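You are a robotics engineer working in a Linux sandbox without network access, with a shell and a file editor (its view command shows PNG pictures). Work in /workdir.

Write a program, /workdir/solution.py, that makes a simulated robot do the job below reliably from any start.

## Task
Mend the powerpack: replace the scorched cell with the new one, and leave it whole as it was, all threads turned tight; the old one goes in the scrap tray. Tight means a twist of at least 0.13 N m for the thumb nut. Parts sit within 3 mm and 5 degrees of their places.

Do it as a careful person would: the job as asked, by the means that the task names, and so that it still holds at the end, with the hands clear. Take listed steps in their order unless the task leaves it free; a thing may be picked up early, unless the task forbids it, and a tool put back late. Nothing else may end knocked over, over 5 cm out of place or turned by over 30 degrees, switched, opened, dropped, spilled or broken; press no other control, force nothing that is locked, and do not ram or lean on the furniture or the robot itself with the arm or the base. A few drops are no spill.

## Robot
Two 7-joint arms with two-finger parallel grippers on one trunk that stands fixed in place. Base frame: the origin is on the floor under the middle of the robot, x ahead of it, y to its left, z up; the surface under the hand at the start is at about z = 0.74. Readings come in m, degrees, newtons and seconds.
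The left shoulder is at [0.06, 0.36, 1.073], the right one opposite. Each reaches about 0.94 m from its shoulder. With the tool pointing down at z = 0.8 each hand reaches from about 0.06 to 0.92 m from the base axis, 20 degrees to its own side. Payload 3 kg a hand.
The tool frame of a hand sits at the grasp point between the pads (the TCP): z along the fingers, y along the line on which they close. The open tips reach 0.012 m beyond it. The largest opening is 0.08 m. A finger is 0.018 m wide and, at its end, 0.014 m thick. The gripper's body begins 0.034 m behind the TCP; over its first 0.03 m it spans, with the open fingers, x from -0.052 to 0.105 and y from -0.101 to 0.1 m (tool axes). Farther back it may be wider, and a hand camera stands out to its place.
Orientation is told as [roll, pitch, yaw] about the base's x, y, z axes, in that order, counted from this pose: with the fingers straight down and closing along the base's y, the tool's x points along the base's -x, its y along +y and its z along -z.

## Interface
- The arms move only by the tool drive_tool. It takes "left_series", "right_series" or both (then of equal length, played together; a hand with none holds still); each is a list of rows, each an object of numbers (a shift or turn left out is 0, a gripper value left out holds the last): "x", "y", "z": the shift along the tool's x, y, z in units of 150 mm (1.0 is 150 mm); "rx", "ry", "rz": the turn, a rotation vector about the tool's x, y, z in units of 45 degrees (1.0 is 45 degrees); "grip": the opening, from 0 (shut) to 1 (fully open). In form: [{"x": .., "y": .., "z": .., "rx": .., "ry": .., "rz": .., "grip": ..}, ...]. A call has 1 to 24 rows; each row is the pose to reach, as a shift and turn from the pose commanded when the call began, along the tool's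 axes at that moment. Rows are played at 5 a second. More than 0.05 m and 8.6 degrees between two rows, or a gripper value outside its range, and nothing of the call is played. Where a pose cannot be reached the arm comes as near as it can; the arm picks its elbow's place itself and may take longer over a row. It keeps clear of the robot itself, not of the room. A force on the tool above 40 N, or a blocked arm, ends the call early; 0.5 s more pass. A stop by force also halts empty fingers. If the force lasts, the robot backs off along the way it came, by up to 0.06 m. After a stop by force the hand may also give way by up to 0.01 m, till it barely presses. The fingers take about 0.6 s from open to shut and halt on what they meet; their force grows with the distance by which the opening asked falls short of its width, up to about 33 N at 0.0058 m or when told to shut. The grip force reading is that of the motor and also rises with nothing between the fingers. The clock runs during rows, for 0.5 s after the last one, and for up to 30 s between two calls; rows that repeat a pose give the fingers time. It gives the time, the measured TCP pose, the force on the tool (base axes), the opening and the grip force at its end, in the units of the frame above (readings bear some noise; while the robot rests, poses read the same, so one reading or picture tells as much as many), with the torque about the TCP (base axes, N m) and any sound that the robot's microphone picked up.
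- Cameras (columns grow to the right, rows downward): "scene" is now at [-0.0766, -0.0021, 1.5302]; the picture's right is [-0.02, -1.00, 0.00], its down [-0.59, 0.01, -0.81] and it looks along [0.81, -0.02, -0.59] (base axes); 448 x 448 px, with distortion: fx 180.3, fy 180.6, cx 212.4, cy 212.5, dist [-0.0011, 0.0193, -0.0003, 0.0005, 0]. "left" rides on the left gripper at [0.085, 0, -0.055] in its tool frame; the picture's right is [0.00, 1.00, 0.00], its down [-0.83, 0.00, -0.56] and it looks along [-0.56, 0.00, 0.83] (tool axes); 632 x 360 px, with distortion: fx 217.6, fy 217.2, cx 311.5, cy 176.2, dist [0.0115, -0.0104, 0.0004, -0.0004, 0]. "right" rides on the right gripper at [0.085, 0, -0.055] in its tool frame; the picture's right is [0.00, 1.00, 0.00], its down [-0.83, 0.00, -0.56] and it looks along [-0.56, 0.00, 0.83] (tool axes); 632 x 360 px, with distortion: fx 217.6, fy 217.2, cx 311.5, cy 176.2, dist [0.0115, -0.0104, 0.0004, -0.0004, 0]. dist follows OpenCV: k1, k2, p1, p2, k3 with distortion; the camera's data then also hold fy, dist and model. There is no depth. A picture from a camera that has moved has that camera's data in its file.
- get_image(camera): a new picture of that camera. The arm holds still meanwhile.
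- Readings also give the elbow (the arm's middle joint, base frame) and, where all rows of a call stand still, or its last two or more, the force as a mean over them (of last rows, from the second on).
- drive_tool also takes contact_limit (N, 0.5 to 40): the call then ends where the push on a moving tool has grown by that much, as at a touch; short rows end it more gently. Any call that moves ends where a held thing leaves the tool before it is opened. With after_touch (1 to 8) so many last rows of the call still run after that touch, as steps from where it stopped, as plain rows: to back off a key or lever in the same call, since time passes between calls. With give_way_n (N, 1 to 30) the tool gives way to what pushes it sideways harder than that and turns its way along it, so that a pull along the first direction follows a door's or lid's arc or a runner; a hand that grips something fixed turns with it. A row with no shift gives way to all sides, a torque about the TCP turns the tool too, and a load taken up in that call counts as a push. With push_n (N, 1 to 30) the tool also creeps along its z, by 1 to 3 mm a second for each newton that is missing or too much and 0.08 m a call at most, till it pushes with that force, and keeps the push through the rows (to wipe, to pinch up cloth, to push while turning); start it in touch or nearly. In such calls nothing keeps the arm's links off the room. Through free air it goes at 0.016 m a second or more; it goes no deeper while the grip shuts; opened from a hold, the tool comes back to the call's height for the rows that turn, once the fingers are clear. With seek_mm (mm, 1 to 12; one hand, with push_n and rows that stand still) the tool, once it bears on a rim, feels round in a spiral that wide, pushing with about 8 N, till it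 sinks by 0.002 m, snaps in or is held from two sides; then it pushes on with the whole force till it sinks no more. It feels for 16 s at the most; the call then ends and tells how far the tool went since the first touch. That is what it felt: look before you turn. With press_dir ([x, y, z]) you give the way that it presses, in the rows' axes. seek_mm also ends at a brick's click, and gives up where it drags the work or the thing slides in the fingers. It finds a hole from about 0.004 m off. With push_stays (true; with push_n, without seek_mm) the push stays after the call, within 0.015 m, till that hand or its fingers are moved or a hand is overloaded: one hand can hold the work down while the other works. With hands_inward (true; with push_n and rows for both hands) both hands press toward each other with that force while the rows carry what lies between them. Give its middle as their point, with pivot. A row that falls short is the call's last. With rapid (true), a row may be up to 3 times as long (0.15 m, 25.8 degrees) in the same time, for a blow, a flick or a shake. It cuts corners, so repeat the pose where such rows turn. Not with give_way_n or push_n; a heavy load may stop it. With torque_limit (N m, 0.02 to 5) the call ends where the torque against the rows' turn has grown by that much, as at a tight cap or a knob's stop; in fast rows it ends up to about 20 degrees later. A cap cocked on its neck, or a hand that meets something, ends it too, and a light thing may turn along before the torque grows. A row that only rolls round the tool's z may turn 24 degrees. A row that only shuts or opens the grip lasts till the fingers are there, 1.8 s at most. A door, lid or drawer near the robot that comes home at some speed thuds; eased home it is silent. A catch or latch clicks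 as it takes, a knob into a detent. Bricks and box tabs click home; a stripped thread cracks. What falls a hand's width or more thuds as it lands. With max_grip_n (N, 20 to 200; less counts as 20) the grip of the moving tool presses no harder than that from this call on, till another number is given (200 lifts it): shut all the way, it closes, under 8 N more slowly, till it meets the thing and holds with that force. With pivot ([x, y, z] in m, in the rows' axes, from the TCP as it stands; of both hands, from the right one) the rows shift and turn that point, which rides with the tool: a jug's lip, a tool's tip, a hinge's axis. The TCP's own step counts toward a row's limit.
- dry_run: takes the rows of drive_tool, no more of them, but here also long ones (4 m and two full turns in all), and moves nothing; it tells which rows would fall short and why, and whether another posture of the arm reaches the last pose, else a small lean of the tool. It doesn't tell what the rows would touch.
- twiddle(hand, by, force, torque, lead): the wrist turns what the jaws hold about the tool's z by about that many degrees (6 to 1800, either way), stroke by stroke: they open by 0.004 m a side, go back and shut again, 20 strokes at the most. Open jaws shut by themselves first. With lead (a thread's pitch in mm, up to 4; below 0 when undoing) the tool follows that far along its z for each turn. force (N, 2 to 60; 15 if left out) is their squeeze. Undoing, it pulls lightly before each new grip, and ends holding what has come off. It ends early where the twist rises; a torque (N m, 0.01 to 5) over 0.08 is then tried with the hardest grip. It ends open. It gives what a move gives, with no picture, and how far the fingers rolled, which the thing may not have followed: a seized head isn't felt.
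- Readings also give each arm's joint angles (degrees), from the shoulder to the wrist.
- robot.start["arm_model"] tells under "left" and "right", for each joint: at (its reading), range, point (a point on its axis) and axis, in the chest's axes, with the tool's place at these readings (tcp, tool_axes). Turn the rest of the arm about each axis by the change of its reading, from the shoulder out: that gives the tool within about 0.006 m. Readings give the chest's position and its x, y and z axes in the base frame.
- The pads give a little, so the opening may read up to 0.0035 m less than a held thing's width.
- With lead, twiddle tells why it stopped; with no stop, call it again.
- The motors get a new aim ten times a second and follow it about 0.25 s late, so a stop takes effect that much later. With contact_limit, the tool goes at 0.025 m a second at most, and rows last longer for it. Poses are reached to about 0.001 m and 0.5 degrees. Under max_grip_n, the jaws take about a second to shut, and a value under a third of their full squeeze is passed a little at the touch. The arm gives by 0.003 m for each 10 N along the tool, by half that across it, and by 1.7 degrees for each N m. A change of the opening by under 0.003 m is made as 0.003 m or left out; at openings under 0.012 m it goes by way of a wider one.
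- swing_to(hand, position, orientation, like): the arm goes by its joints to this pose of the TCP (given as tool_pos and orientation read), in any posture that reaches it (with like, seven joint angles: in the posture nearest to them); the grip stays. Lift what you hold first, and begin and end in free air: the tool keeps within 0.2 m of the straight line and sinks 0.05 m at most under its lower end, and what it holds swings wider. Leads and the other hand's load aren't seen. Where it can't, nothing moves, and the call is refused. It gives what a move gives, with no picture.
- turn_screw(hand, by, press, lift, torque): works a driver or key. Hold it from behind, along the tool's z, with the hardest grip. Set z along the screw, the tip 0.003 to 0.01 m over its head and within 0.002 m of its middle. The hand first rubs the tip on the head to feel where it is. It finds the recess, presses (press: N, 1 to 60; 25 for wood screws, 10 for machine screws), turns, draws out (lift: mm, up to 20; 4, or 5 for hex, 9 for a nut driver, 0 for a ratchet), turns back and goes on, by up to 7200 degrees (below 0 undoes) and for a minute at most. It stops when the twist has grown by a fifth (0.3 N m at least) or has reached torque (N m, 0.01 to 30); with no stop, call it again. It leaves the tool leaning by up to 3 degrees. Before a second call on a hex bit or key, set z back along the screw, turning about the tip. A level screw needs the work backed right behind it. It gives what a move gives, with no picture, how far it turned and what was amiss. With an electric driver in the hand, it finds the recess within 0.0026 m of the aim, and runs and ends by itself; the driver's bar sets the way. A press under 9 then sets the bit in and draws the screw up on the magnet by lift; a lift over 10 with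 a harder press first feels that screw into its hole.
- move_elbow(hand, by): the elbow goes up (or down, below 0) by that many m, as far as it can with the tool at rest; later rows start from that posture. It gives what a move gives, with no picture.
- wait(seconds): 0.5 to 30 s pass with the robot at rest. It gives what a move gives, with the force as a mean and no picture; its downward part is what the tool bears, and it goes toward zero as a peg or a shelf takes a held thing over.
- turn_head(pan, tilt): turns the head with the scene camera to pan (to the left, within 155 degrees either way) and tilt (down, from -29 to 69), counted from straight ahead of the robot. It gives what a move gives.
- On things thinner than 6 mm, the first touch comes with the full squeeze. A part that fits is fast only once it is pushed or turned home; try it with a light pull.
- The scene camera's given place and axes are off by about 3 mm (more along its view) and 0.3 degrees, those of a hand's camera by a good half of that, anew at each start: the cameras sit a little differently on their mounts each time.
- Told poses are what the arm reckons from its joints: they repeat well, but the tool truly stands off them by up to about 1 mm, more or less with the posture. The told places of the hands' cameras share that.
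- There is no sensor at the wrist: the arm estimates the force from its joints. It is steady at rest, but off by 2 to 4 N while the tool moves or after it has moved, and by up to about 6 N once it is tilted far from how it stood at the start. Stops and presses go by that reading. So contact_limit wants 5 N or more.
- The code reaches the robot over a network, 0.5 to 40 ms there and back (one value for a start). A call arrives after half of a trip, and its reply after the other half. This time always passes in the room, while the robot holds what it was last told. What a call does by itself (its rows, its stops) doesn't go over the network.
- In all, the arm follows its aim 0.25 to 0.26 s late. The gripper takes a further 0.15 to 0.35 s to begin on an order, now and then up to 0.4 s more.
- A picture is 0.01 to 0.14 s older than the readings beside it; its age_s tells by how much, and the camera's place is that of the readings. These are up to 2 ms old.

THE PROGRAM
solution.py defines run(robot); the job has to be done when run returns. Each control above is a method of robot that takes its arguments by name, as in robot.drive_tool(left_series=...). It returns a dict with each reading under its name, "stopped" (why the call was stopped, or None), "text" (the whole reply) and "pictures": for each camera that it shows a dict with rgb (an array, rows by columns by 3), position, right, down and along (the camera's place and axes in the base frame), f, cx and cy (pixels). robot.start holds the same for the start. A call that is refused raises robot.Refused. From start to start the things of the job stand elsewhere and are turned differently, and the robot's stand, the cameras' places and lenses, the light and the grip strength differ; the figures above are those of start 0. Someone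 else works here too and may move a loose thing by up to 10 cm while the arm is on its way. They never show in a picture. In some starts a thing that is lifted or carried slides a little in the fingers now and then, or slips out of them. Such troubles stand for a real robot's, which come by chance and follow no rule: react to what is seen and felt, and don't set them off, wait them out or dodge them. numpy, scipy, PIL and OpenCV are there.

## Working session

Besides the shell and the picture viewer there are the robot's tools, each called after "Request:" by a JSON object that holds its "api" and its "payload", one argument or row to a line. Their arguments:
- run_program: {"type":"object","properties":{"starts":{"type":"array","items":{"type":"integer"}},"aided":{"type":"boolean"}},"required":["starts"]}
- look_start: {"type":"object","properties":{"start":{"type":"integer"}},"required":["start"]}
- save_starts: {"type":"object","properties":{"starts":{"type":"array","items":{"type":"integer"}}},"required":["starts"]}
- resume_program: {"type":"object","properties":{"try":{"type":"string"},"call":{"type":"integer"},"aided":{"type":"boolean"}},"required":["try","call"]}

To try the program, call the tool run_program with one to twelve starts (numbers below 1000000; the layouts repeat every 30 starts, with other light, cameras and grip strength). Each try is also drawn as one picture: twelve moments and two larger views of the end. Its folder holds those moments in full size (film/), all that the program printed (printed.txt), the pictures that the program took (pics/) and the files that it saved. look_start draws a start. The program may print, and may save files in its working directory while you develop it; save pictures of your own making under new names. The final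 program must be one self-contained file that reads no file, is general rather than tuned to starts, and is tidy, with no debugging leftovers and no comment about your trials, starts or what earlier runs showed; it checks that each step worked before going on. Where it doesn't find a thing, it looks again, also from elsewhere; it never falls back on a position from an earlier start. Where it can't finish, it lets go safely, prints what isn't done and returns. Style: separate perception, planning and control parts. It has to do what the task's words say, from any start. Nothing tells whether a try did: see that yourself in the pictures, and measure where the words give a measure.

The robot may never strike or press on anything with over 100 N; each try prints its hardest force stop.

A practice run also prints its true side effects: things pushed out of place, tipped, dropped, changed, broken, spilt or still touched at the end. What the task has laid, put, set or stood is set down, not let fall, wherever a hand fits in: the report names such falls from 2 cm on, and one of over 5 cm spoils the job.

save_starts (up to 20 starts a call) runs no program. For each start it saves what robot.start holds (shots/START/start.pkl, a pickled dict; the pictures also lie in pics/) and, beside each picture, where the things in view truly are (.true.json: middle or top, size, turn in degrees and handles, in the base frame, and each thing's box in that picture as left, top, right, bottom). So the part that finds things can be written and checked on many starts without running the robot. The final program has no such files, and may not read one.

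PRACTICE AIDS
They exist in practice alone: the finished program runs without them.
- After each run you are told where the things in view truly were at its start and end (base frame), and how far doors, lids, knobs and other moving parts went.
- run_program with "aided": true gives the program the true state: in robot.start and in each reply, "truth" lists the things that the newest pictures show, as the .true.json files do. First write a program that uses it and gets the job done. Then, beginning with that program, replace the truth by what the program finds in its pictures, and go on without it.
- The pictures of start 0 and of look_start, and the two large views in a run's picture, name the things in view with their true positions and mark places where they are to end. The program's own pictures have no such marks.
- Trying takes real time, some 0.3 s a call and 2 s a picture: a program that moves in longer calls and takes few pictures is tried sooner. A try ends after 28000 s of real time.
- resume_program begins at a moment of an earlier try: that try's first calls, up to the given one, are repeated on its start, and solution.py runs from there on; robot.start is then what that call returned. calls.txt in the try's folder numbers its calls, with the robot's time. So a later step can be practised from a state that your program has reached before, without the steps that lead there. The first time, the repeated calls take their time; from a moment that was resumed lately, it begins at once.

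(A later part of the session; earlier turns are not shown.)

```bash
cd /workdir; cat tab.py; python3 tab.py; cat mont.py; cat shots/1/pics/000_scene.true.json | head -120
```

```text
import json,pickle
for s in range(30):
    T={}
    for c in ['scene','left','right']:
        for x in json.load(open(f'shots/{s}/pics/000_{c}.true.json'))['things']:
            p=tuple(x.get('centre',x.get('top')))
            T[(x['name'],p)]=x
    d=pickle.load(open(f'shots/{s}/start.pkl','rb'))
    print('==',s,d['left_tool_pos'],d['right_tool_pos'],d['head pan, tilt'],d['left_orientation'],d['right_orientation'],d['chest position'])
    for (n,p),x in sorted(T.items()):
        if 'keycap' in n: continue
        if any(k in n for k in ['cell','lid','nut','tray','pack']): print('   ',n,p,x['size'],x['yaw'],x.get('tilt'),x.get('foot_top_z'))
    print('    others:',sorted(set(n for n,p in T if not any(k in n for k in ['cell','lid','nut','tray','pack']))))
== 0 [0.6819, 0.136, 1.0042] [0.6131, -0.334, 1.0522] [-1.4, 36.0] [0.0, 0.0, 0.0] [0.0, 0.0, 0.0] [-0.0001, 0.0, 1.0732]
    cell frame (0.613, -0.095, 0.81) [0.146, 0.034, 0.009] -90.0 0 [0.806, 0.815]
    cell stand (0.613, 0.055, 0.751) [0.05, 0.05, 0.022] -90.0 0 [0.74, 0.762]
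    contact lid (0.613, -0.095, 0.822) [0.156, 0.044, 0.015] -90.0 0 [0.815, 0.83]
    new cell (0.534, -0.098, 0.773) [0.018, 0.018, 0.066] 146.0 0 [0.74, 0.806]
    scrap tray (0.528, 0.032, 0.744) [0.068, 0.092] 3.0 None None
    thumb nut (0.613, -0.158, 0.836) [0.021, 0.021, 0.013] -90.0 0 [0.83, 0.843]
    thumb nut (0.613, -0.032, 0.836) [0.021, 0.021, 0.013] -90.0 0 [0.83, 0.843]
    others: ['black knob', 'grey keycap', 'lens fluid bottle', 'orange keycap', 'swab tube', 'teal keycap']
== 1 [0.543, 0.1765, 1.0858] [0.4976, -0.2715, 1.037] [-7.2, 59.7] [0.0, 0.0, 0.1] [0.0, 0.0, 0.1] [-0.0, 0.0001, 1.0729]
    battery cell (0.563, -0.079, 0.781) [0.018, 0.018, 0.066] -90.0 0 [0.748, 0.814]
    battery cell (0.563, -0.034, 0.781) [0.018, 0.018, 0.066] -90.0 0 [0.748, 0.814]
    battery cell (0.563, -0.011, 0.781) [0.018, 0.018, 0.066] -90.0 0 [0.748, 0.814]
    cell frame (0.563, -0.045, 0.81) [0.146, 0.034, 0.009] -90.0 0 [0.806, 0.815]
    contact lid (0.563, -0.045, 0.822) [0.156, 0.044, 0.015] -90.0 0 [0.815, 0.83]
    new cell (0.443, 0.103, 0.773) [0.018, 0.018, 0.066] 100.0 0 [0.74, 0.806]
    scorched cell (0.563, -0.056, 0.781) [0.018, 0.018, 0.066] -90.0 0 [0.748, 0.814]
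    scrap tray (0.585, -0.195, 0.744) [0.068, 0.092] -90.0 None None
    thumb nut (0.563, -0.108, 0.836) [0.021, 0.021, 0.013] -90.0 0 [0.83, 0.843]
    thumb nut (0.563, 0.018, 0.836) [0.021, 0.021, 0.013] -90.0 0 [0.83, 0.843]
    others: ['air blower', 'cleaning caddy', 'lens fluid bottle', 'putty pot', 'red lens brush', 'swab tube']
== 2 [0.666, 0.1815, 1.0169] [0.6274, -0.3082, 1.0848] [-9.2, 54.4] [0.0, 0.0, 0.1] [0.0, 0.0, 0.0] [0.0, -0.0002, 1.073]
    cell frame (0.613, -0.045, 0.81) [0.146, 0.034, 0.009] -90.0 0 [0.806, 0.815]
    cell stand (0.613, 0.105, 0.751) [0.05, 0.05, 0.022] -90.0 0 [0.74, 0.762]
    contact lid (0.613, -0.045, 0.822) [0.156, 0.044, 0.015] -90.0 0 [0.815, 0.83]
    new cell (0.729, 0.021, 0.773) [0.018, 0.018, 0.066] 128.0 0 [0.74, 0.806]
    scrap tray (0.635, -0.195, 0.744) [0.068, 0.092] -90.0 None None
    thumb nut (0.613, -0.108, 0.836) [0.021, 0.021, 0.013] -90.0 0 [0.83, 0.843]
    thumb nut (0.613, 0.018, 0.836) [0.021, 0.021, 0.013] -90.0 0 [0.83, 0.843]
    others: ['black knob', 'grey keycap', 'lens fluid bottle', 'orange keycap', 'swab tube', 'teal keycap']
== 3 [0.5203, 0.397, 1.012] [0.5624, -0.1289, 0.9982] [4.2, 53.3] [0.0, 0.1, 0.0] [0.1, 0.0, 0.1] [0.0001, 0.0, 1.073]
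    cell frame (0.513, 0.055, 0.81) [0.146, 0.034, 0.009] -90.0 0 [0.806, 0.815]
    contact lid (0.513, 0.055, 0.822) [0.156, 0.044, 0.015] -90.0 0 [0.815, 0.83]
    new cell (0.463, 0.266, 0.773) [0.018, 0.018, 0.066] 59.0 0 [0.74, 0.806]
    scrap tray (0.468, -0.091, 0.744) [0.068, 0.092] 11.0 None None
    scrap tray (0.468, -0.091, 0.752) [0.075, 0.1, 0.025] 11.0 0 [0.74, 0.765]
    thumb nut (0.513, -0.008, 0.836) [0.021, 0.021, 0.013] -90.0 0 [0.83, 0.843]
    thumb nut (0.513, 0.118, 0.836) [0.021, 0.021, 0.013] -90.0 0 [0.83, 0.843]
    others: ['cleaning caddy', 'grey keycap', 'lens fluid bottle', 'orange keycap', 'swab tube', 'teal keycap']
== 4 [0.6165, 0.2278, 1.077] [0.5119, -0.181, 1.0561] [-3.1, 51.1] [0.0, 0.0, 0.0] [0.0, 0.0, 0.0] [0.0, -0.0001, 1.073]
    battery cell (0.613, -0.029, 0.781) [0.018, 0.018, 0.066] -90.0 0 [0.748, 0.814]
    battery cell (0.613, 0.016, 0.781) [0.018, 0.018, 0.066] -90.0 0 [0.748, 0.814]
    battery cell (0.613, 0.039, 0.781) [0.018, 0.018, 0.066] -90.0 0 [0.748, 0.814]
    cell frame (0.613, 0.005, 0.81) [0.146, 0.034, 0.009] -90.0 0 [0.806, 0.815]
    contact lid (0.613, 0.005, 0.822) [0.156, 0.044, 0.015] -90.0 0 [0.815, 0.83]
    new cell (0.448, 0.121, 0.773) [0.018, 0.018, 0.066] 37.0 0 [0.74, 0.806]
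    scorched cell (0.613, -0.006, 0.781) [0.018, 0.018, 0.066] -90.0 0 [0.748, 0.814]
    scrap tray (0.614, -0.144, 0.744) [0.068, 0.092] -107.0 None None
    scrap tray (0.614, -0.144, 0.752) [0.075, 0.1, 0.025] -107.0 0 [0.74, 0.765]
    thumb nut (0.613, -0.058, 0.836) [0.021, 0.021, 0.013] -90.0 0 [0.83, 0.843]
    thumb nut (0.613, 0.068, 0.836) [0.021, 0.021, 0.013] -90.0 0 [0.83, 0.843]
    others: ['air blower', 'lens fluid bottle', 'orange keycap', 'red lens brush', 'swab tube']
== 5 [0.4798, 0.2576, 1.0508] [0.5112, -0.219, 1.031] [-4.2, 50.8] [0.0, 0.0, -0.1] [0.0, 0.0, 0.0] [0.0001, 0.0001, 1.073]
    battery cell (0.563, 0.021, 0.781) [0.018, 0.018, 0.066] -90.0 0 [0.748, 0.814]
    battery cell (0.563, 0.066, 0.781) [0.018, 0.018, 0.066] -90.0 0 [0.748, 0.814]
    battery cell (0.563, 0.089, 0.781) [0.018, 0.018, 0.066] -90.0 0 [0.748, 0.814]
    cell frame (0.563, 0.055, 0.81) [0.146, 0.034, 0.009] -90.0 0 [0.806, 0.815]
    contact lid (0.563, 0.055, 0.822) [0.156, 0.044, 0.015] -90.0 0 [0.815, 0.83]
    new cell (0.466, -0.009, 0.773) [0.018, 0.018, 0.066] 30.0 0 [0.74, 0.806]
    scorched cell (0.563, 0.044, 0.781) [0.018, 0.018, 0.066] -90.0 0 [0.748, 0.814]
    scrap tray (0.597, -0.095, 0.744) [0.068, 0.092] 168.0 None None
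    thumb nut (0.563, -0.008, 0.836) [0.021, 0.021, 0.013] -90.0 0 [0.83, 0.843]
    thumb nut (0.563, 0.118, 0.836) [0.021, 0.021, 0.013] -90.0 0 [0.83, 0.843]
    others: ['air blower', 'cleaning caddy', 'lens fluid bottle', 'putty pot', 'red lens brush', 'swab tube']
== 6 [0.4978, 0.2074, 1.0303] [0.6468, -0.2211, 1.0276] [-1.5, 50.6] [0.0, 0.1, 0.0] [0.0, 0.0, 0.1] [0.0001, 0.0, 1.0731]
    cell stand (0.513, 0.155, 0.751) [0.05, 0.05, 0.022] -90.0 0 [0.74, 0.762]
    contact lid (0.513, 0.005, 0.822) [0.156, 0.044, 0.015] -90.0 0 [0.815, 0.83]
    new cell (0.351, 0.109, 0.773) [0.018, 0.018, 0.066] 143.0 0 [0.74, 0.806]
    scrap tray (0.535, -0.145, 0.744) [0.068, 0.092] -90.0 None None
    scrap tray (0.535, -0.145, 0.752) [0.075, 0.1, 0.025] -90.0 0 [0.74, 0.765]
    thumb nut (0.513, -0.058, 0.836) [0.021, 0.021, 0.013] -90.0 0 [0.83, 0.843]
    thumb nut (0.513, 0.068, 0.836) [0.021, 0.021, 0.013] -90.0 0 [0.83, 0.843]
    others: ['cleaning caddy', 'green cloth', 'grey keycap', 'orange keycap', 'swab tube', 'teal keycap']
== 7 [0.517, 0.2235, 1.0281] [0.6132, -0.2115, 1.0095] [-3.7, 46.8] [0.0, 0.0, 0.0] [0.0, -0.1, 0.0] [0.0, 0.0001, 1.0729]
    battery cell (0.613, -0.029, 0.781) [0.018, 0.018, 0.066] -90.0 0 [0.748, 0.814]
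    battery cell (0.613, 0.016, 0.781) [0.018, 0.018, 0.066] -90.0 0 [0.748, 0.814]
    battery cell (0.613, 0.039, 0.781) [0.018, 0.018, 0.066] -90.0 0 [0.748, 0.814]
    cell frame (0.613, 0.005, 0.81) [0.146, 0.034, 0.009] -90.0 0 [0.806, 0.815]
    contact lid (0.613, 0.005, 0.822) [0.156, 0.044, 0.015] -90.0 0 [0.815, 0.83]
    new cell (0.723, 0.049, 0.773) [0.018, 0.018, 0.066] -110.0 0 [0.74, 0.806]
    scorched cell (0.613, -0.006, 0.781) [0.018, 0.018, 0.066] -90.0 0 [0.748, 0.814]
    scrap tray (0.635, -0.145, 0.744) [0.068, 0.092] -90.0 None None
    scrap tray (0.635, -0.145, 0.752) [0.075, 0.1, 0.025] -90.0 0 [0.74, 0.765]
    thumb nut (0.613, -0.058, 0.836) [0.021, 0.021, 0.013] -90.0 0 [0.83, 0.843]
    thumb nut (0.613, 0.068, 0.836) [0.021, 0.021, 0.013] -90.0 0 [0.83, 0.843]
    others: ['cleaning caddy', 'lens fluid bottle', 'putty pot', 'red lens brush', 'swab tube']
== 8 [0.4819, 0.2044, 1.0684] [0.5927, -0.1276, 1.0212] [7.9, 36.0] [0.0, 0.0, 0.0] [0.0, 0.0, 0.0] [0.0, -0.0, 1.0731]
    battery cell (0.563, 0.021, 0.781) [0.018, 0.018, 0.066] -90.0 0 [0.748, 0.814]
    battery cell (0.563, 0.066, 0.781) [0.018, 0.018, 0.066] -90.0 0 [0.748, 0.814]
    battery cell (0.563, 0.089, 0.781) [0.018, 0.018, 0.066] -90.0 0 [0.748, 0.814]
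    cell stand (0.563, 0.205, 0.751) [0.05, 0.05, 0.022] -90.0 0 [0.74, 0.762]
    contact lid (0.563, 0.055, 0.822) [0.156, 0.044, 0.015] -90.0 0 [0.815, 0.83]
    new cell (0.62, 0.14, 0.773) [0.018, 0.018, 0.066] -51.0 0 [0.74, 0.806]
    powerpack base (0.563, 0.055, 0.79) [0.156, 0.056, 0.099] -90.0 0 [0.74, 0.839]
    scorched cell (0.563, 0.044, 0.781) [0.018, 0.018, 0.066] -90.0 0 [0.748, 0.814]
    scrap tray (0.593, -0.102, 0.744) [0.068, 0.092] 178.0 None None
    scrap tray (0.593, -0.102, 0.752) [0.075, 0.1, 0.025] 178.0 0 [0.74, 0.765]
    thumb nut (0.563, -0.008, 0.836) [0.021, 0.021, 0.013] -90.0 0 [0.83, 0.843]
    thumb nut (0.563, 0.118, 0.836) [0.021, 0.021, 0.013] -90.0 0 [0.83, 0.843]
    others: ['cleaning caddy', 'lens fluid bottle', 'red lens brush', 'swab tube']
== 9 [0.533, 0.2588, 1.0252] [0.5526, -0.1673, 1.0289] [-16.9, 63.0] [0.0, -0.1, 0.1] [0.0, 0.0, 0.1] [0.0, 0.0, 1.073]
    cell frame (0.513, 0.005, 0.81) [0.146, 0.034, 0.009] -90.0 0 [0.806, 0.815]
    cell stand (0.513, 0.155, 0.751) [0.05, 0.05, 0.022] -90.0 0 [0.74, 0.762]
    contact lid (0.513, 0.005, 0.822) [0.156, 0.044, 0.015] -90.0 0 [0.815, 0.83]
    new cell (0.6, 0.039, 0.773) [0.018, 0.018, 0.066] -91.0 0 [0.74, 0.806]
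    scrap tray (0.611, -0.068, 0.744) [0.068, 0.092] -157.0 None None
    scrap tray (0.611, -0.068, 0.752) [0.075, 0.1, 0.025] -157.0 0 [0.74, 0.765]
    thumb nut (0.513, -0.058, 0.836) [0.021, 0.021, 0.013] -90.0 0 [0.83, 0.843]
    thumb nut (0.513, 0.068, 0.836) [0.021, 0.021, 0.013] -90.0 0 [0.83, 0.843]
    others: ['black knob', 'grey keycap', 'orange keycap', 'swab tube', 'teal keycap']
== 10 [0.6126, 0.2595, 1.027] [0.6439, -0.2045, 1.065] [2.2, 51.7] [0.0, 0.0, 0.1] [0.0, 0.0, 0.0] [0.0004, -0.0, 1.073]
    cell frame (0.513, 0.005, 0.81) [0.146, 0.034, 0.009] -90.0 0 [0.806, 0.815]
    cell stand (0.513, 0.155, 0.751) [0.05, 0.05, 0.022] -90.0 0 [0.74, 0.762]
    contact lid (0.513, 0.005, 0.822) [0.156, 0.044, 0.015] -90.0 0 [0.815, 0.83]
    new cell (0.418, 0.023, 0.773) [0.018, 0.018, 0.066] 156.0 0 [0.74, 0.806]
    scrap tray (0.535, -0.145, 0.744) [0.068, 0.092] -90.0 None None
    scrap tray (0.535, -0.145, 0.752) [0.075, 0.1, 0.025] -90.0 0 [0.74, 0.765]
    thumb nut (0.513, -0.058, 0.836) [0.021, 0.021, 0.013] -90.0 0 [0.83, 0.843]
    thumb nut (0.513, 0.068, 0.836) [0.021, 0.021, 0.013] -90.0 0 [0.83, 0.843]
    others: ['black knob', 'circuit board', 'grey keycap', 'orange keycap', 'teal keycap']
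== 11 [0.4857, 0.2014, 1.0825] [0.6451, -0.2386, 1.0175] [6.9, 50.8] [0.0, 0.0, 0.0] [0.0, -0.1, 0.0] [-0.0, -0.0001, 1.0731]
    cell frame (0.563, 0.055, 0.81) [0.146, 0.034, 0.009] -90.0 0 [0.806, 0.815]
    cell stand (0.563, 0.205, 0.751) [0.05, 0.05, 0.022] -90.0 0 [0.74, 0.762]
    contact lid (0.563, 0.055, 0.822) [0.156, 0.044, 0.015] -90.0 0 [0.815, 0.83]
    new cell (0.5, -0.029, 0.773) [0.018, 0.018, 0.066] -102.0 0 [0.74, 0.806]
    scrap tray (0.585, -0.095, 0.744) [0.068, 0.092] -90.0 None None
    scrap tray (0.585, -0.095, 0.752) [0.075, 0.1, 0.025] -90.0 0 [0.74, 0.765]
    thumb nut (0.563, -0.008, 0.836) [0.021, 0.021, 0.013] -90.0 0 [0.83, 0.843]
    thumb nut (0.563, 0.118, 0.836) [0.021, 0.021, 0.013] -90.0 0 [0.83, 0.843]
    others: ['air blower', 'cleaning caddy', 'green cloth', 'lens fluid bottle', 'putty pot', 'red lens brush', 'screen spray', 'swab tube']
== 12 [0.5394, 0.2228, 1.0872] [0.4753, -0.2415, 1.0203] [5.3, 36.9] [-0.1, -0.1, 0.1] [0.0, 0.0, 0.0] [0.0001, 0.0, 1.073]
    battery cell (0.563, -0.079, 0.781) [0.018, 0.018, 0.066] -90.0 0 [0.748, 0.814]
    battery cell (0.563, -0.034, 0.781) [0.018, 0.018, 0.066] -90.0 0 [0.748, 0.814]
    battery cell (0.563, -0.011, 0.781) [0.018, 0.018, 0.066] -90.0 0 [0.748, 0.814]
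    cell frame (0.563, -0.045, 0.81) [0.146, 0.034, 0.009] -90.0 0 [0.806, 0.815]
    contact lid (0.563, -0.045, 0.822) [0.156, 0.044, 0.015] -90.0 0 [0.815, 0.83]
    new cell (0.555, 0.188, 0.773) [0.018, 0.018, 0.066] 158.0 0 [0.74, 0.806]
    scorched cell (0.563, -0.056, 0.781) [0.018, 0.018, 0.066] -90.0 0 [0.748, 0.814]
    scrap tray (0.656, -0.09, 0.744) [0.068, 0.092] -8.0 None None
    thumb nut (0.563, -0.108, 0.836) [0.021, 0.021, 0.013] -90.0 0 [0.83, 0.843]
    thumb nut (0.563, 0.018, 0.836) [0.021, 0.021, 0.013] -90.0 0 [0.83, 0.843]
    others: ['air blower', 'cleaning caddy', 'lens fluid bottle', 'putty pot', 'red lens brush', 'swab tube']
== 13 [0.4867, 0.2212, 1.0907] [0.6648, -0.2174, 1.0733] [-2.7, 49.2] [0.0, 0.0, 0.0] [0.0, 0.0, 0.0] [-0.0, 0.0, 1.0729]
    cell stand (0.513, 0.155, 0.751) [0.05, 0.05, 0.022] -90.0 0 [0.74, 0.762]
    contact lid (0.513, 0.005, 0.822) [0.156, 0.044, 0.015] -90.0 0 [0.815, 0.83]
    new cell (0.589, 0.152, 0.773) [0.018, 0.018, 0.066] -136.0 0 [0.74, 0.806]
    powerpack leaflet (0.832, 0.023, 0.873) [0.42, 0.193, 0.265] -81.0 0 [0.74, 1.005]
    scrap tray (0.535, -0.145, 0.744) [0.068, 0.092] -90.0 None None
    scrap tray (0.535, -0.145, 0.752) [0.075, 0.1, 0.025] -90.0 0 [0.74, 0.765]
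    thumb nut (0.513, -0.058, 0.836) [0.021, 0.021, 0.013] -90.0 0 [0.83, 0.843]
    thumb nut (0.513, 0.068, 0.836) [0.021, 0.021, 0.013] -90.0 0 [0.83, 0.843]
    others: ['green cloth', 'grey keycap', 'orange keycap', 'swab tube', 'teal keycap']
== 14 [0.6474, 0.1964, 1.1036] [0.5466, -0.3274, 1.0509] [-5.6, 39.4] [0.0, 0.0, 0.1] [0.0, 0.0, 0.0] [0.0, -0.0001, 1.0731]
    cell frame (0.563, -0.045, 0.81) [0.146, 0.034, 0.009] -90.0 0 [0.806, 0.815]
    contact lid (0.563, -0.045, 0.822) [0.156, 0.044, 0.015] -90.0 0 [0.815, 0.83]
    new cell (0.666, -0.006, 0.773) [0.018, 0.018, 0.066] 140.0 0 [0.74, 0.806]
    scrap tray (0.48, -0.031, 0.744) [0.068, 0.092] -173.0 None None
    thumb nut (0.563, -0.108, 0.836) [0.021, 0.021, 0.013] -90.0 0 [0.83, 0.843]
    thumb nut (0.563, 0.018, 0.836) [0.021, 0.021, 0.013] -90.0 0 [0.83, 0.843]
    others: ['air blower', 'cleaning caddy', 'grey keycap', 'lens fluid bottle', 'orange keycap', 'putty pot', 'red lens brush', 'screen spray', 'swab tube']
== 15 [0.5128, 0.1337, 1.0354] [0.5623, -0.3108, 1.1036] [0.7, 55.9] [0.0, 0.0, 0.0] [0.0, -0.1, 0.1] [-0.0002, 0.0001, 1.0729]
    battery cell (0.563, -0.129, 0.781) [0.018, 0.018, 0.066] -90.0 0 [0.748, 0.814]
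    battery cell (0.563, -0.084, 0.781) [0.018, 0.018, 0.066] -90.0 0 [0.748, 0.814]
    battery cell (0.563, -0.061, 0.781) [0.018, 0.018, 0.066] -90.0 0 [0.748, 0.814]
    cell frame (0.563, -0.095, 0.81) [0.146, 0.034, 0.009] -90.0 0 [0.806, 0.815]
< truncated lines 179-200 >
...105, 0.751) [0.05, 0.05, 0.022] -90.0 0 [0.74, 0.762]
    contact lid (0.563, -0.045, 0.822) [0.156, 0.044, 0.015] -90.0 0 [0.815, 0.83]
    new cell (0.506, 0.086, 0.773) [0.018, 0.018, 0.066] 154.0 0 [0.74, 0.806]
    scrap tray (0.467, -0.098, 0.744) [0.068, 0.092] 15.0 None None
    thumb nut (0.563, -0.108, 0.836) [0.021, 0.021, 0.013] -90.0 0 [0.83, 0.843]
    thumb nut (0.563, 0.018, 0.836) [0.021, 0.021, 0.013] -90.0 0 [0.83, 0.843]
    others: ['cleaning caddy', 'grey keycap', 'lens fluid bottle', 'orange keycap', 'putty pot', 'swab tube', 'teal keycap']
== 18 [0.5976, 0.3535, 1.0565] [0.6604, -0.2243, 1.0688] [-1.4, 59.1] [0.0, 0.0, 0.0] [0.0, 0.0, 0.0] [-0.0003, 0.0001, 1.073]
    cell frame (0.513, 0.055, 0.81) [0.146, 0.034, 0.009] -90.0 0 [0.806, 0.815]
    cell stand (0.513, 0.205, 0.751) [0.05, 0.05, 0.022] -90.0 0 [0.74, 0.762]
    contact lid (0.513, 0.055, 0.822) [0.156, 0.044, 0.015] -90.0 0 [0.815, 0.83]
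    new cell (0.637, 0.163, 0.773) [0.018, 0.018, 0.066] 169.0 0 [0.74, 0.806]
    scrap tray (0.535, -0.095, 0.744) [0.068, 0.092] -90.0 None None
    thumb nut (0.513, -0.008, 0.836) [0.021, 0.021, 0.013] -90.0 0 [0.83, 0.843]
    thumb nut (0.513, 0.118, 0.836) [0.021, 0.021, 0.013] -90.0 0 [0.83, 0.843]
    others: ['black knob', 'circuit board', 'green cloth', 'grey keycap', 'orange keycap', 'teal keycap']
== 19 [0.5158, 0.3184, 1.0417] [0.6448, -0.1546, 1.0545] [16.1, 42.8] [0.0, 0.0, -0.1] [0.0, 0.0, 0.0] [-0.0001, -0.0001, 1.0732]
    cell frame (0.563, 0.105, 0.81) [0.146, 0.034, 0.009] -90.0 0 [0.806, 0.815]
    cell stand (0.563, 0.255, 0.751) [0.05, 0.05, 0.022] -90.0 0 [0.74, 0.762]
    contact lid (0.563, 0.105, 0.822) [0.156, 0.044, 0.015] -90.0 0 [0.815, 0.83]
    new cell (0.662, 0.259, 0.773) [0.018, 0.018, 0.066] -54.0 0 [0.74, 0.806]
    scrap tray (0.542, -0.041, 0.744) [0.068, 0.092] -66.0 None None
    scrap tray (0.542, -0.041, 0.752) [0.075, 0.1, 0.025] -66.0 0 [0.74, 0.765]
    thumb nut (0.563, 0.042, 0.836) [0.021, 0.021, 0.013] -90.0 0 [0.83, 0.843]
    thumb nut (0.563, 0.168, 0.836) [0.021, 0.021, 0.013] -90.0 0 [0.83, 0.843]
    others: ['cleaning caddy', 'grey keycap', 'lens fluid bottle', 'orange keycap', 'swab tube', 'teal keycap']
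== 20 [0.6457, 0.2254, 1.08] [0.4551, -0.2965, 1.0739] [-15.3, 46.9] [0.0, -0.1, 0.0] [0.0, 0.0, 0.1] [0.0001, 0.0001, 1.0729]
    battery cell (0.563, -0.079, 0.781) [0.018, 0.018, 0.066] -90.0 0 [0.748, 0.814]
    battery cell (0.563, -0.034, 0.781) [0.018, 0.018, 0.066] -90.0 0 [0.748, 0.814]
    battery cell (0.563, -0.011, 0.781) [0.018, 0.018, 0.066] -90.0 0 [0.748, 0.814]
    cell frame (0.563, -0.045, 0.81) [0.146, 0.034, 0.009] -90.0 0 [0.806, 0.815]
    contact lid (0.563, -0.045, 0.822) [0.156, 0.044, 0.015] -90.0 0 [0.815, 0.83]
    new cell (0.661, -0.089, 0.773) [0.018, 0.018, 0.066] -42.0 0 [0.74, 0.806]
    scorched cell (0.563, -0.056, 0.781) [0.018, 0.018, 0.066] -90.0 0 [0.748, 0.814]
    scrap tray (0.585, -0.195, 0.744) [0.068, 0.092] -90.0 None None
    thumb nut (0.563, -0.108, 0.836) [0.021, 0.021, 0.013] -90.0 0 [0.83, 0.843]
    thumb nut (0.563, 0.018, 0.836) [0.021, 0.021, 0.013] -90.0 0 [0.83, 0.843]
    others: ['air blower', 'lens fluid bottle', 'putty pot', 'red lens brush', 'screen spray', 'swab tube']
== 21 [0.5398, 0.3686, 1.074] [0.5613, -0.177, 1.0997] [-0.8, 36.6] [0.0, 0.0, 0.0] [0.0, 0.0, 0.0] [0.0001, 0.0, 1.0728]
    cell stand (0.513, 0.255, 0.751) [0.05, 0.05, 0.022] -90.0 0 [0.74, 0.762]
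    contact lid (0.513, 0.105, 0.822) [0.156, 0.044, 0.015] -90.0 0 [0.815, 0.83]
    new cell (0.6, 0.086, 0.773) [0.018, 0.018, 0.066] 167.0 0 [0.74, 0.806]
    scrap tray (0.535, -0.045, 0.744) [0.068, 0.092] -90.0 None None
    thumb nut (0.513, 0.042, 0.836) [0.021, 0.021, 0.013] -90.0 0 [0.83, 0.843]
    thumb nut (0.513, 0.168, 0.836) [0.021, 0.021, 0.013] -90.0 0 [0.83, 0.843]
    others: ['black knob', 'cleaning caddy', 'grey keycap', 'lens fluid bottle', 'orange keycap', 'swab tube', 'teal keycap']
== 22 [0.5274, 0.1712, 1.0928] [0.5404, -0.2632, 1.0534] [10.2, 63.0] [0.0, 0.0, -0.1] [0.0, 0.0, 0.0] [-0.0, -0.0, 1.0731]
    cell frame (0.563, -0.095, 0.81) [0.146, 0.034, 0.009] -90.0 0 [0.806, 0.815]
    contact lid (0.563, -0.095, 0.822) [0.156, 0.044, 0.015] -90.0 0 [0.815, 0.83]
    new cell (0.491, 0.012, 0.773) [0.018, 0.018, 0.066] -101.0 0 [0.74, 0.806]
    powerpack base (0.563, -0.095, 0.79) [0.156, 0.056, 0.099] -90.0 0 [0.74, 0.839]
    scrap tray (0.467, -0.108, 0.744) [0.068, 0.092] 98.0 None None
    scrap tray (0.467, -0.108, 0.752) [0.075, 0.1, 0.025] 98.0 0 [0.74, 0.765]
    thumb nut (0.563, -0.158, 0.836) [0.021, 0.021, 0.013] -90.0 0 [0.83, 0.843]
    thumb nut (0.563, -0.032, 0.836) [0.021, 0.021, 0.013] -90.0 0 [0.83, 0.843]
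    others: ['air blower', 'cleaning caddy', 'grey keycap', 'lens fluid bottle', 'orange keycap', 'putty pot', 'red lens brush', 'swab tube']
== 23 [0.5172, 0.2828, 1.0401] [0.5058, -0.0958, 1.0518] [11.1, 39.9] [0.0, 0.0, 0.0] [0.0, 0.1, 0.1] [0.0002, 0.0003, 1.073]
    cell frame (0.563, 0.105, 0.81) [0.146, 0.034, 0.009] -90.0 0 [0.806, 0.815]
    cell stand (0.563, 0.255, 0.751) [0.05, 0.05, 0.022] -90.0 0 [0.74, 0.762]
    contact lid (0.563, 0.105, 0.822) [0.156, 0.044, 0.015] -90.0 0 [0.815, 0.83]
    new cell (0.466, 0.157, 0.773) [0.018, 0.018, 0.066] -65.0 0 [0.74, 0.806]
    scrap tray (0.612, -0.035, 0.744) [0.068, 0.092] -77.0 None None
    scrap tray (0.612, -0.035, 0.752) [0.075, 0.1, 0.025] -77.0 0 [0.74, 0.765]
    thumb nut (0.563, 0.042, 0.836) [0.021, 0.021, 0.013] -90.0 0 [0.83, 0.843]
    thumb nut (0.563, 0.168, 0.836) [0.021, 0.021, 0.013] -90.0 0 [0.83, 0.843]
    others: ['air blower', 'cleaning caddy', 'grey keycap', 'lens fluid bottle', 'orange keycap', 'red lens brush', 'swab tube']
== 24 [0.6011, 0.3408, 1.0712] [0.5707, -0.1775, 1.0361] [3.7, 50.8] [-0.1, 0.0, 0.1] [0.0, 0.0, 0.1] [0.0002, -0.0001, 1.0731]
    cell frame (0.513, 0.005, 0.81) [0.146, 0.034, 0.009] -90.0 0 [0.806, 0.815]
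    contact lid (0.513, 0.005, 0.822) [0.156, 0.044, 0.015] -90.0 0 [0.815, 0.83]
    new cell (0.451, 0.112, 0.773) [0.018, 0.018, 0.066] 92.0 0 [0.74, 0.806]
    powerpack base (0.513, 0.005, 0.79) [0.156, 0.056, 0.099] -90.0 0 [0.74, 0.839]
    scrap tray (0.535, -0.145, 0.744) [0.068, 0.092] -90.0 None None
    scrap tray (0.535, -0.145, 0.752) [0.075, 0.1, 0.025] -90.0 0 [0.74, 0.765]
    thumb nut (0.513, -0.058, 0.836) [0.021, 0.021, 0.013] -90.0 0 [0.83, 0.843]
    thumb nut (0.513, 0.068, 0.836) [0.021, 0.021, 0.013] -90.0 0 [0.83, 0.843]
    others: ['black knob', 'cleaning caddy', 'grey keycap', 'lens fluid bottle', 'orange keycap', 'swab tube', 'teal keycap']
== 25 [0.594, 0.3127, 1.0093] [0.5074, -0.1955, 1.0859] [11.5, 48.3] [0.0, 0.0, 0.1] [-0.1, 0.0, 0.3] [-0.0, 0.0, 1.0732]
    battery cell (0.613, -0.029, 0.781) [0.018, 0.018, 0.066] -90.0 0 [0.748, 0.814]
    battery cell (0.613, 0.017, 0.781) [0.018, 0.018, 0.066] -90.0 0 [0.748, 0.814]
    battery cell (0.613, 0.039, 0.781) [0.018, 0.018, 0.066] -90.0 0 [0.748, 0.814]
    cell frame (0.613, 0.005, 0.81) [0.146, 0.034, 0.009] -90.0 0 [0.806, 0.815]
    contact lid (0.613, 0.005, 0.822) [0.156, 0.044, 0.015] -90.0 0 [0.815, 0.83]
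    new cell (0.517, 0.173, 0.773) [0.018, 0.018, 0.066] 72.0 0 [0.74, 0.806]
    scorched cell (0.613, -0.006, 0.781) [0.018, 0.018, 0.066] -90.0 0 [0.748, 0.814]
    scrap tray (0.524, 0.006, 0.744) [0.068, 0.092] 11.0 None None
    thumb nut (0.613, -0.058, 0.836) [0.021, 0.021, 0.013] -90.0 0 [0.83, 0.843]
    thumb nut (0.613, 0.068, 0.836) [0.021, 0.021, 0.013] -90.0 0 [0.83, 0.843]
    others: ['grey keycap', 'orange keycap', 'teal keycap']
== 26 [0.4792, 0.2225, 1.0415] [0.5617, -0.278, 1.0137] [-1.2, 52.5] [0.0, 0.0, 0.0] [0.0, 0.0, 0.0] [0.0001, -0.0001, 1.0731]
    cell frame (0.513, -0.045, 0.81) [0.146, 0.034, 0.009] -90.0 0 [0.806, 0.815]
    cell stand (0.513, 0.105, 0.751) [0.05, 0.05, 0.022] -90.0 0 [0.74, 0.762]
    contact lid (0.513, -0.045, 0.822) [0.156, 0.044, 0.015] -90.0 0 [0.815, 0.83]
    new cell (0.447, 0.139, 0.773) [0.018, 0.018, 0.066] -64.0 0 [0.74, 0.806]
    scrap tray (0.535, -0.195, 0.744) [0.068, 0.092] -90.0 None None
    scrap tray (0.535, -0.195, 0.752) [0.075, 0.1, 0.025] -90.0 0 [0.74, 0.765]
    thumb nut (0.513, -0.108, 0.836) [0.021, 0.021, 0.013] -90.0 0 [0.83, 0.843]
    thumb nut (0.513, 0.018, 0.836) [0.021, 0.021, 0.013] -90.0 0 [0.83, 0.843]
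    others: ['cleaning caddy', 'grey keycap', 'lens fluid bottle', 'orange keycap', 'putty pot', 'swab tube', 'teal keycap']
== 27 [0.5501, 0.2428, 1.1019] [0.5295, -0.2031, 1.0399] [-10.6, 55.8] [0.2, 0.0, -0.1] [0.0, 0.1, 0.0] [-0.0, 0.0, 1.0729]
    cell frame (0.563, 0.055, 0.81) [0.146, 0.034, 0.009] -90.0 0 [0.806, 0.815]
    cell stand (0.563, 0.205, 0.751) [0.05, 0.05, 0.022] -90.0 0 [0.74, 0.762]
    contact lid (0.563, 0.055, 0.822) [0.156, 0.044, 0.015] -90.0 0 [0.815, 0.83]
    new cell (0.487, 0.138, 0.773) [0.018, 0.018, 0.066] -27.0 0 [0.74, 0.806]
    scrap tray (0.585, -0.095, 0.744) [0.068, 0.092] -90.0 None None
    scrap tray (0.585, -0.095, 0.752) [0.075, 0.1, 0.025] -90.0 0 [0.74, 0.765]
    thumb nut (0.563, -0.008, 0.836) [0.021, 0.021, 0.013] -90.0 0 [0.83, 0.843]
    thumb nut (0.563, 0.118, 0.836) [0.021, 0.021, 0.013] -90.0 0 [0.83, 0.843]
    others: ['air blower', 'cleaning caddy', 'lens fluid bottle', 'orange keycap', 'putty pot', 'red lens brush', 'screen spray', 'swab tube']
== 28 [0.4911, 0.2064, 1.0052] [0.4916, -0.2229, 1.0975] [-7.9, 48.9] [0.0, 0.0, 0.0] [0.2, 0.0, -0.3] [0.0001, -0.0, 1.073]
    cell frame (0.513, -0.045, 0.81) [0.146, 0.034, 0.009] -90.0 0 [0.806, 0.815]
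    cell stand (0.513, 0.105, 0.751) [0.05, 0.05, 0.022] -90.0 0 [0.74, 0.762]
    contact lid (0.513, -0.045, 0.822) [0.156, 0.044, 0.015] -90.0 0 [0.815, 0.83]
    new cell (0.624, 0.092, 0.773) [0.018, 0.018, 0.066] 33.0 0 [0.74, 0.806]
    scrap tray (0.513, -0.192, 0.744) [0.068, 0.092] 62.0 None None
    thumb nut (0.513, -0.108, 0.836) [0.021, 0.021, 0.013] -90.0 0 [0.83, 0.843]
    thumb nut (0.513, 0.018, 0.836) [0.021, 0.021, 0.013] -90.0 0 [0.83, 0.843]
    others: ['black knob', 'grey keycap', 'keypad base', 'orange keycap', 'swab tube', 'teal keycap']
== 29 [0.4152, 0.3212, 1.0774] [0.5032, -0.1295, 1.0432] [1.9, 39.8] [-0.1, 0.1, 0.1] [0.0, 0.0, 0.0] [0.0001, -0.0002, 1.0729]
    battery cell (0.563, 0.071, 0.781) [0.018, 0.018, 0.066] -90.0 0 [0.748, 0.814]
    battery cell (0.563, 0.116, 0.781) [0.018, 0.018, 0.066] -90.0 0 [0.748, 0.814]
    battery cell (0.563, 0.139, 0.781) [0.018, 0.018, 0.066] -90.0 0 [0.748, 0.814]
    cell frame (0.563, 0.105, 0.81) [0.146, 0.034, 0.009] -90.0 0 [0.806, 0.815]
    contact lid (0.563, 0.105, 0.822) [0.156, 0.044, 0.015] -90.0 0 [0.815, 0.83]
    new cell (0.489, 0.217, 0.773) [0.018, 0.018, 0.066] 7.0 0 [0.74, 0.806]
    scorched cell (0.563, 0.094, 0.781) [0.018, 0.018, 0.066] -90.0 0 [0.748, 0.814]
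    scrap tray (0.572, -0.041, 0.744) [0.068, 0.092] 177.0 None None
    thumb nut (0.563, 0.042, 0.836) [0.021, 0.021, 0.013] -90.0 0 [0.83, 0.843]
    thumb nut (0.563, 0.168, 0.836) [0.021, 0.021, 0.013] -90.0 0 [0.83, 0.843]
    others: ['air blower', 'cleaning caddy', 'lens fluid bottle', 'putty pot', 'red lens brush', 'swab tube']
import cv2,sys,numpy as np
def mont(files,cols,scale=1.0,crop=None,out='v/m.png',label=True):
    ims=[]
    for f in files:
        im=cv2.imread(f) if isinstance(f,str) else f
        if crop: im=im[crop[1]:crop[3],crop[0]:crop[2]]
        im=cv2.resize(im,None,fx=scale,fy=scale,interpolation=cv2.INTER_CUBIC if scale>1 else cv2.INTER_AREA)
        if label and isinstance(f,str): cv2.putText(im,f[-34:],(2,12),0,0.4,(0,255,255),1)
        ims.append(im)
    h=max(i.shape[0] for i in ims); w=max(i.shape[1] for i in ims)
    rows=(len(ims)+cols-1)//cols
    M=np.zeros((rows*h,cols*w,3),np.uint8)
    for k,i in enumerate(ims):
        r,c=divmod(k,cols); M[r*h:r*h+i.shape[0],c*w:c*w+i.shape[1]]=i
    cv2.imwrite(out,M)
if __name__=='__main__':
    import argparse
    p=argparse.ArgumentParser(); p.add_argument('files',nargs='+'); p.add_argument('-c',type=int,default=2); p.add_argument('-s',type=float,default=1); p.add_argument('-o',default='v/m.png'); p.add_argument('--crop',type=int,nargs=4)
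    a=p.parse_args(); mont(a.files,a.c,a.s,a.crop,a.o)
{"time_s": 0.0, "things": [{"name": "cell frame", "centre": [0.563, -0.045, 0.81], "size": [0.146, 0.034, 0.009], "yaw": -90.0, "tilt": 0, "foot_top_z": [0.806, 0.815], "box": [186, 161, 220, 165]}, {"name": "contact lid", "centre": [0.563, -0.045, 0.822], "size": [0.156, 0.044, 0.015], "yaw": -90.0, "tilt": 0, "foot_top_z": [0.815, 0.83], "box": [184, 151, 221, 164]}, {"name": "battery cell", "centre": [0.563, -0.011, 0.781], "size": [0.018, 0.018, 0.066], "yaw": -90.0, "tilt": 0, "foot_top_z": [0.748, 0.814]}, {"name": "battery cell", "centre": [0.563, -0.034, 0.781], "size": [0.018, 0.018, 0.066], "yaw": -90.0, "tilt": 0, "foot_top_z": [0.748, 0.814]}, {"name": "new cell", "centre": [0.443, 0.103, 0.773], "size": [0.018, 0.018, 0.066], "yaw": 100.0, "tilt": 0, "foot_top_z": [0.74, 0.806], "box": [166, 184, 174, 197]}, {"name": "battery cell", "centre": [0.563, -0.079, 0.781], "size": [0.018, 0.018, 0.066], "yaw": -90.0, "tilt": 0, "foot_top_z": [0.748, 0.814]}, {"name": "thumb nut", "centre": [0.563, 0.018, 0.836], "size": [0.021, 0.021, 0.013], "yaw": -90.0, "tilt": 0, "foot_top_z": [0.83, 0.843], "box": [184, 154, 190, 159]}, {"name": "thumb nut", "centre": [0.563, -0.108, 0.836], "size": [0.021, 0.021, 0.013], "yaw": -90.0, "tilt": 0, "foot_top_z": [0.83, 0.843], "box": [214, 151, 220, 156]}, {"name": "scorched cell", "centre": [0.563, -0.056, 0.781], "size": [0.018, 0.018, 0.066], "yaw": -90.0, "tilt": 0, "foot_top_z": [0.748, 0.814]}, {"name": "scrap tray", "top": [0.585, -0.195, 0.744], "size": [0.068, 0.092], "yaw": -90.0}, {"name": "swab tube", "centre": [0.47, -0.294, 0.785], "size": [0.026, 0.026, 0.082], "yaw": -90.0, "tilt": 0, "foot_top_z": [0.744, 0.826], "box": [259, 165, 268, 183]}, {"name": "lens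 fluid bottle", "centre": [0.48, -0.347, 0.774], "size": [0.016, 0.016, 0.061], "yaw": -90.0, "tilt": 0, "foot_top_z": [0.744, 0.805], "box": [270, 168, 276, 179]}, {"name": "red lens brush", "centre": [0.38, -0.312, 0.788], "size": [0.02, 0.02, 0.089], "yaw": -90.0, "tilt": 0, "foot_top_z": [0.744, 0.833], "box": [268, 183, 278, 198]}, {"name": "air blower", "centre": [0.385, -0.377, 0.798], "size": [0.04, 0.04, 0.108], "yaw": -90.0, "tilt": 0, "foot_top_z": [0.744, 0.852], "box": [280, 178, 293, 198]}, {"name": "putty pot", "centre": [0.475, -0.417, 0.769], "size": [0.05, 0.05, 0.05], "yaw": -90.0, "tilt": 0, "foot_top_z": [0.744, 0.794], "box": [283, 165, 297, 181]}, {"name": "cleaning caddy", "centre": [0.483, -0.372, 0.752], "size": [0.206, 0.306, 0.024], "yaw": -90.0, "tilt": 0, "foot_top_z": [0.74, 0.764], "box": [248, 147, 313, 208]}]}
```

```bash
cd /workdir; ls runs/005_start1/pics runs/009_start1/pics runs/010_start1/pics runs/011_start1/pics | grep png | tr '\n' ' '; python3 mont.py runs/009_start1/pics/*right.png -c 3 -s 1 -o v/a.png; python3 mont.py runs/005_start1/pics/*right.png -c 3 -s 1 -o v/b.png
```

```text
000_left.png 000_right.png 000_scene.png 005_right.png 007_right.png 009_right.png 011_right.png 014_right.png 016_right.png 018_right.png 021_right.png 023_right.png 170_right.png 172_right.png 174_right.png 180_right.png 184_right.png 187_right.png 191_right.png 193_right.png 195_right.png 200_right.png 205_right.png 208_right.png 213_right.png 217_right.png 222_right.png 226_right.png 230_right.png 234_right.png 239_right.png 241_right.png 173_right.png 177_right.png 179_right.png 182_right.png 184_right.png 188_right.png 190_right.png 193_right.png 195_right.png 199_right.png 201_right.png 204_right.png 206_right.png 209_right.png 211_right.png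 215_right.png 217_right.png 220_right.png 222_right.png 225_right.png 227_right.png 231_right.png 233_right.png 176_right.png 178_right.png 181_right.png 188_right.png 194_right.png 197_right.png 212_right.png 230_right.png 247_right.png 264_right.png 276_right.png 280_right.png 283_right.png 
```

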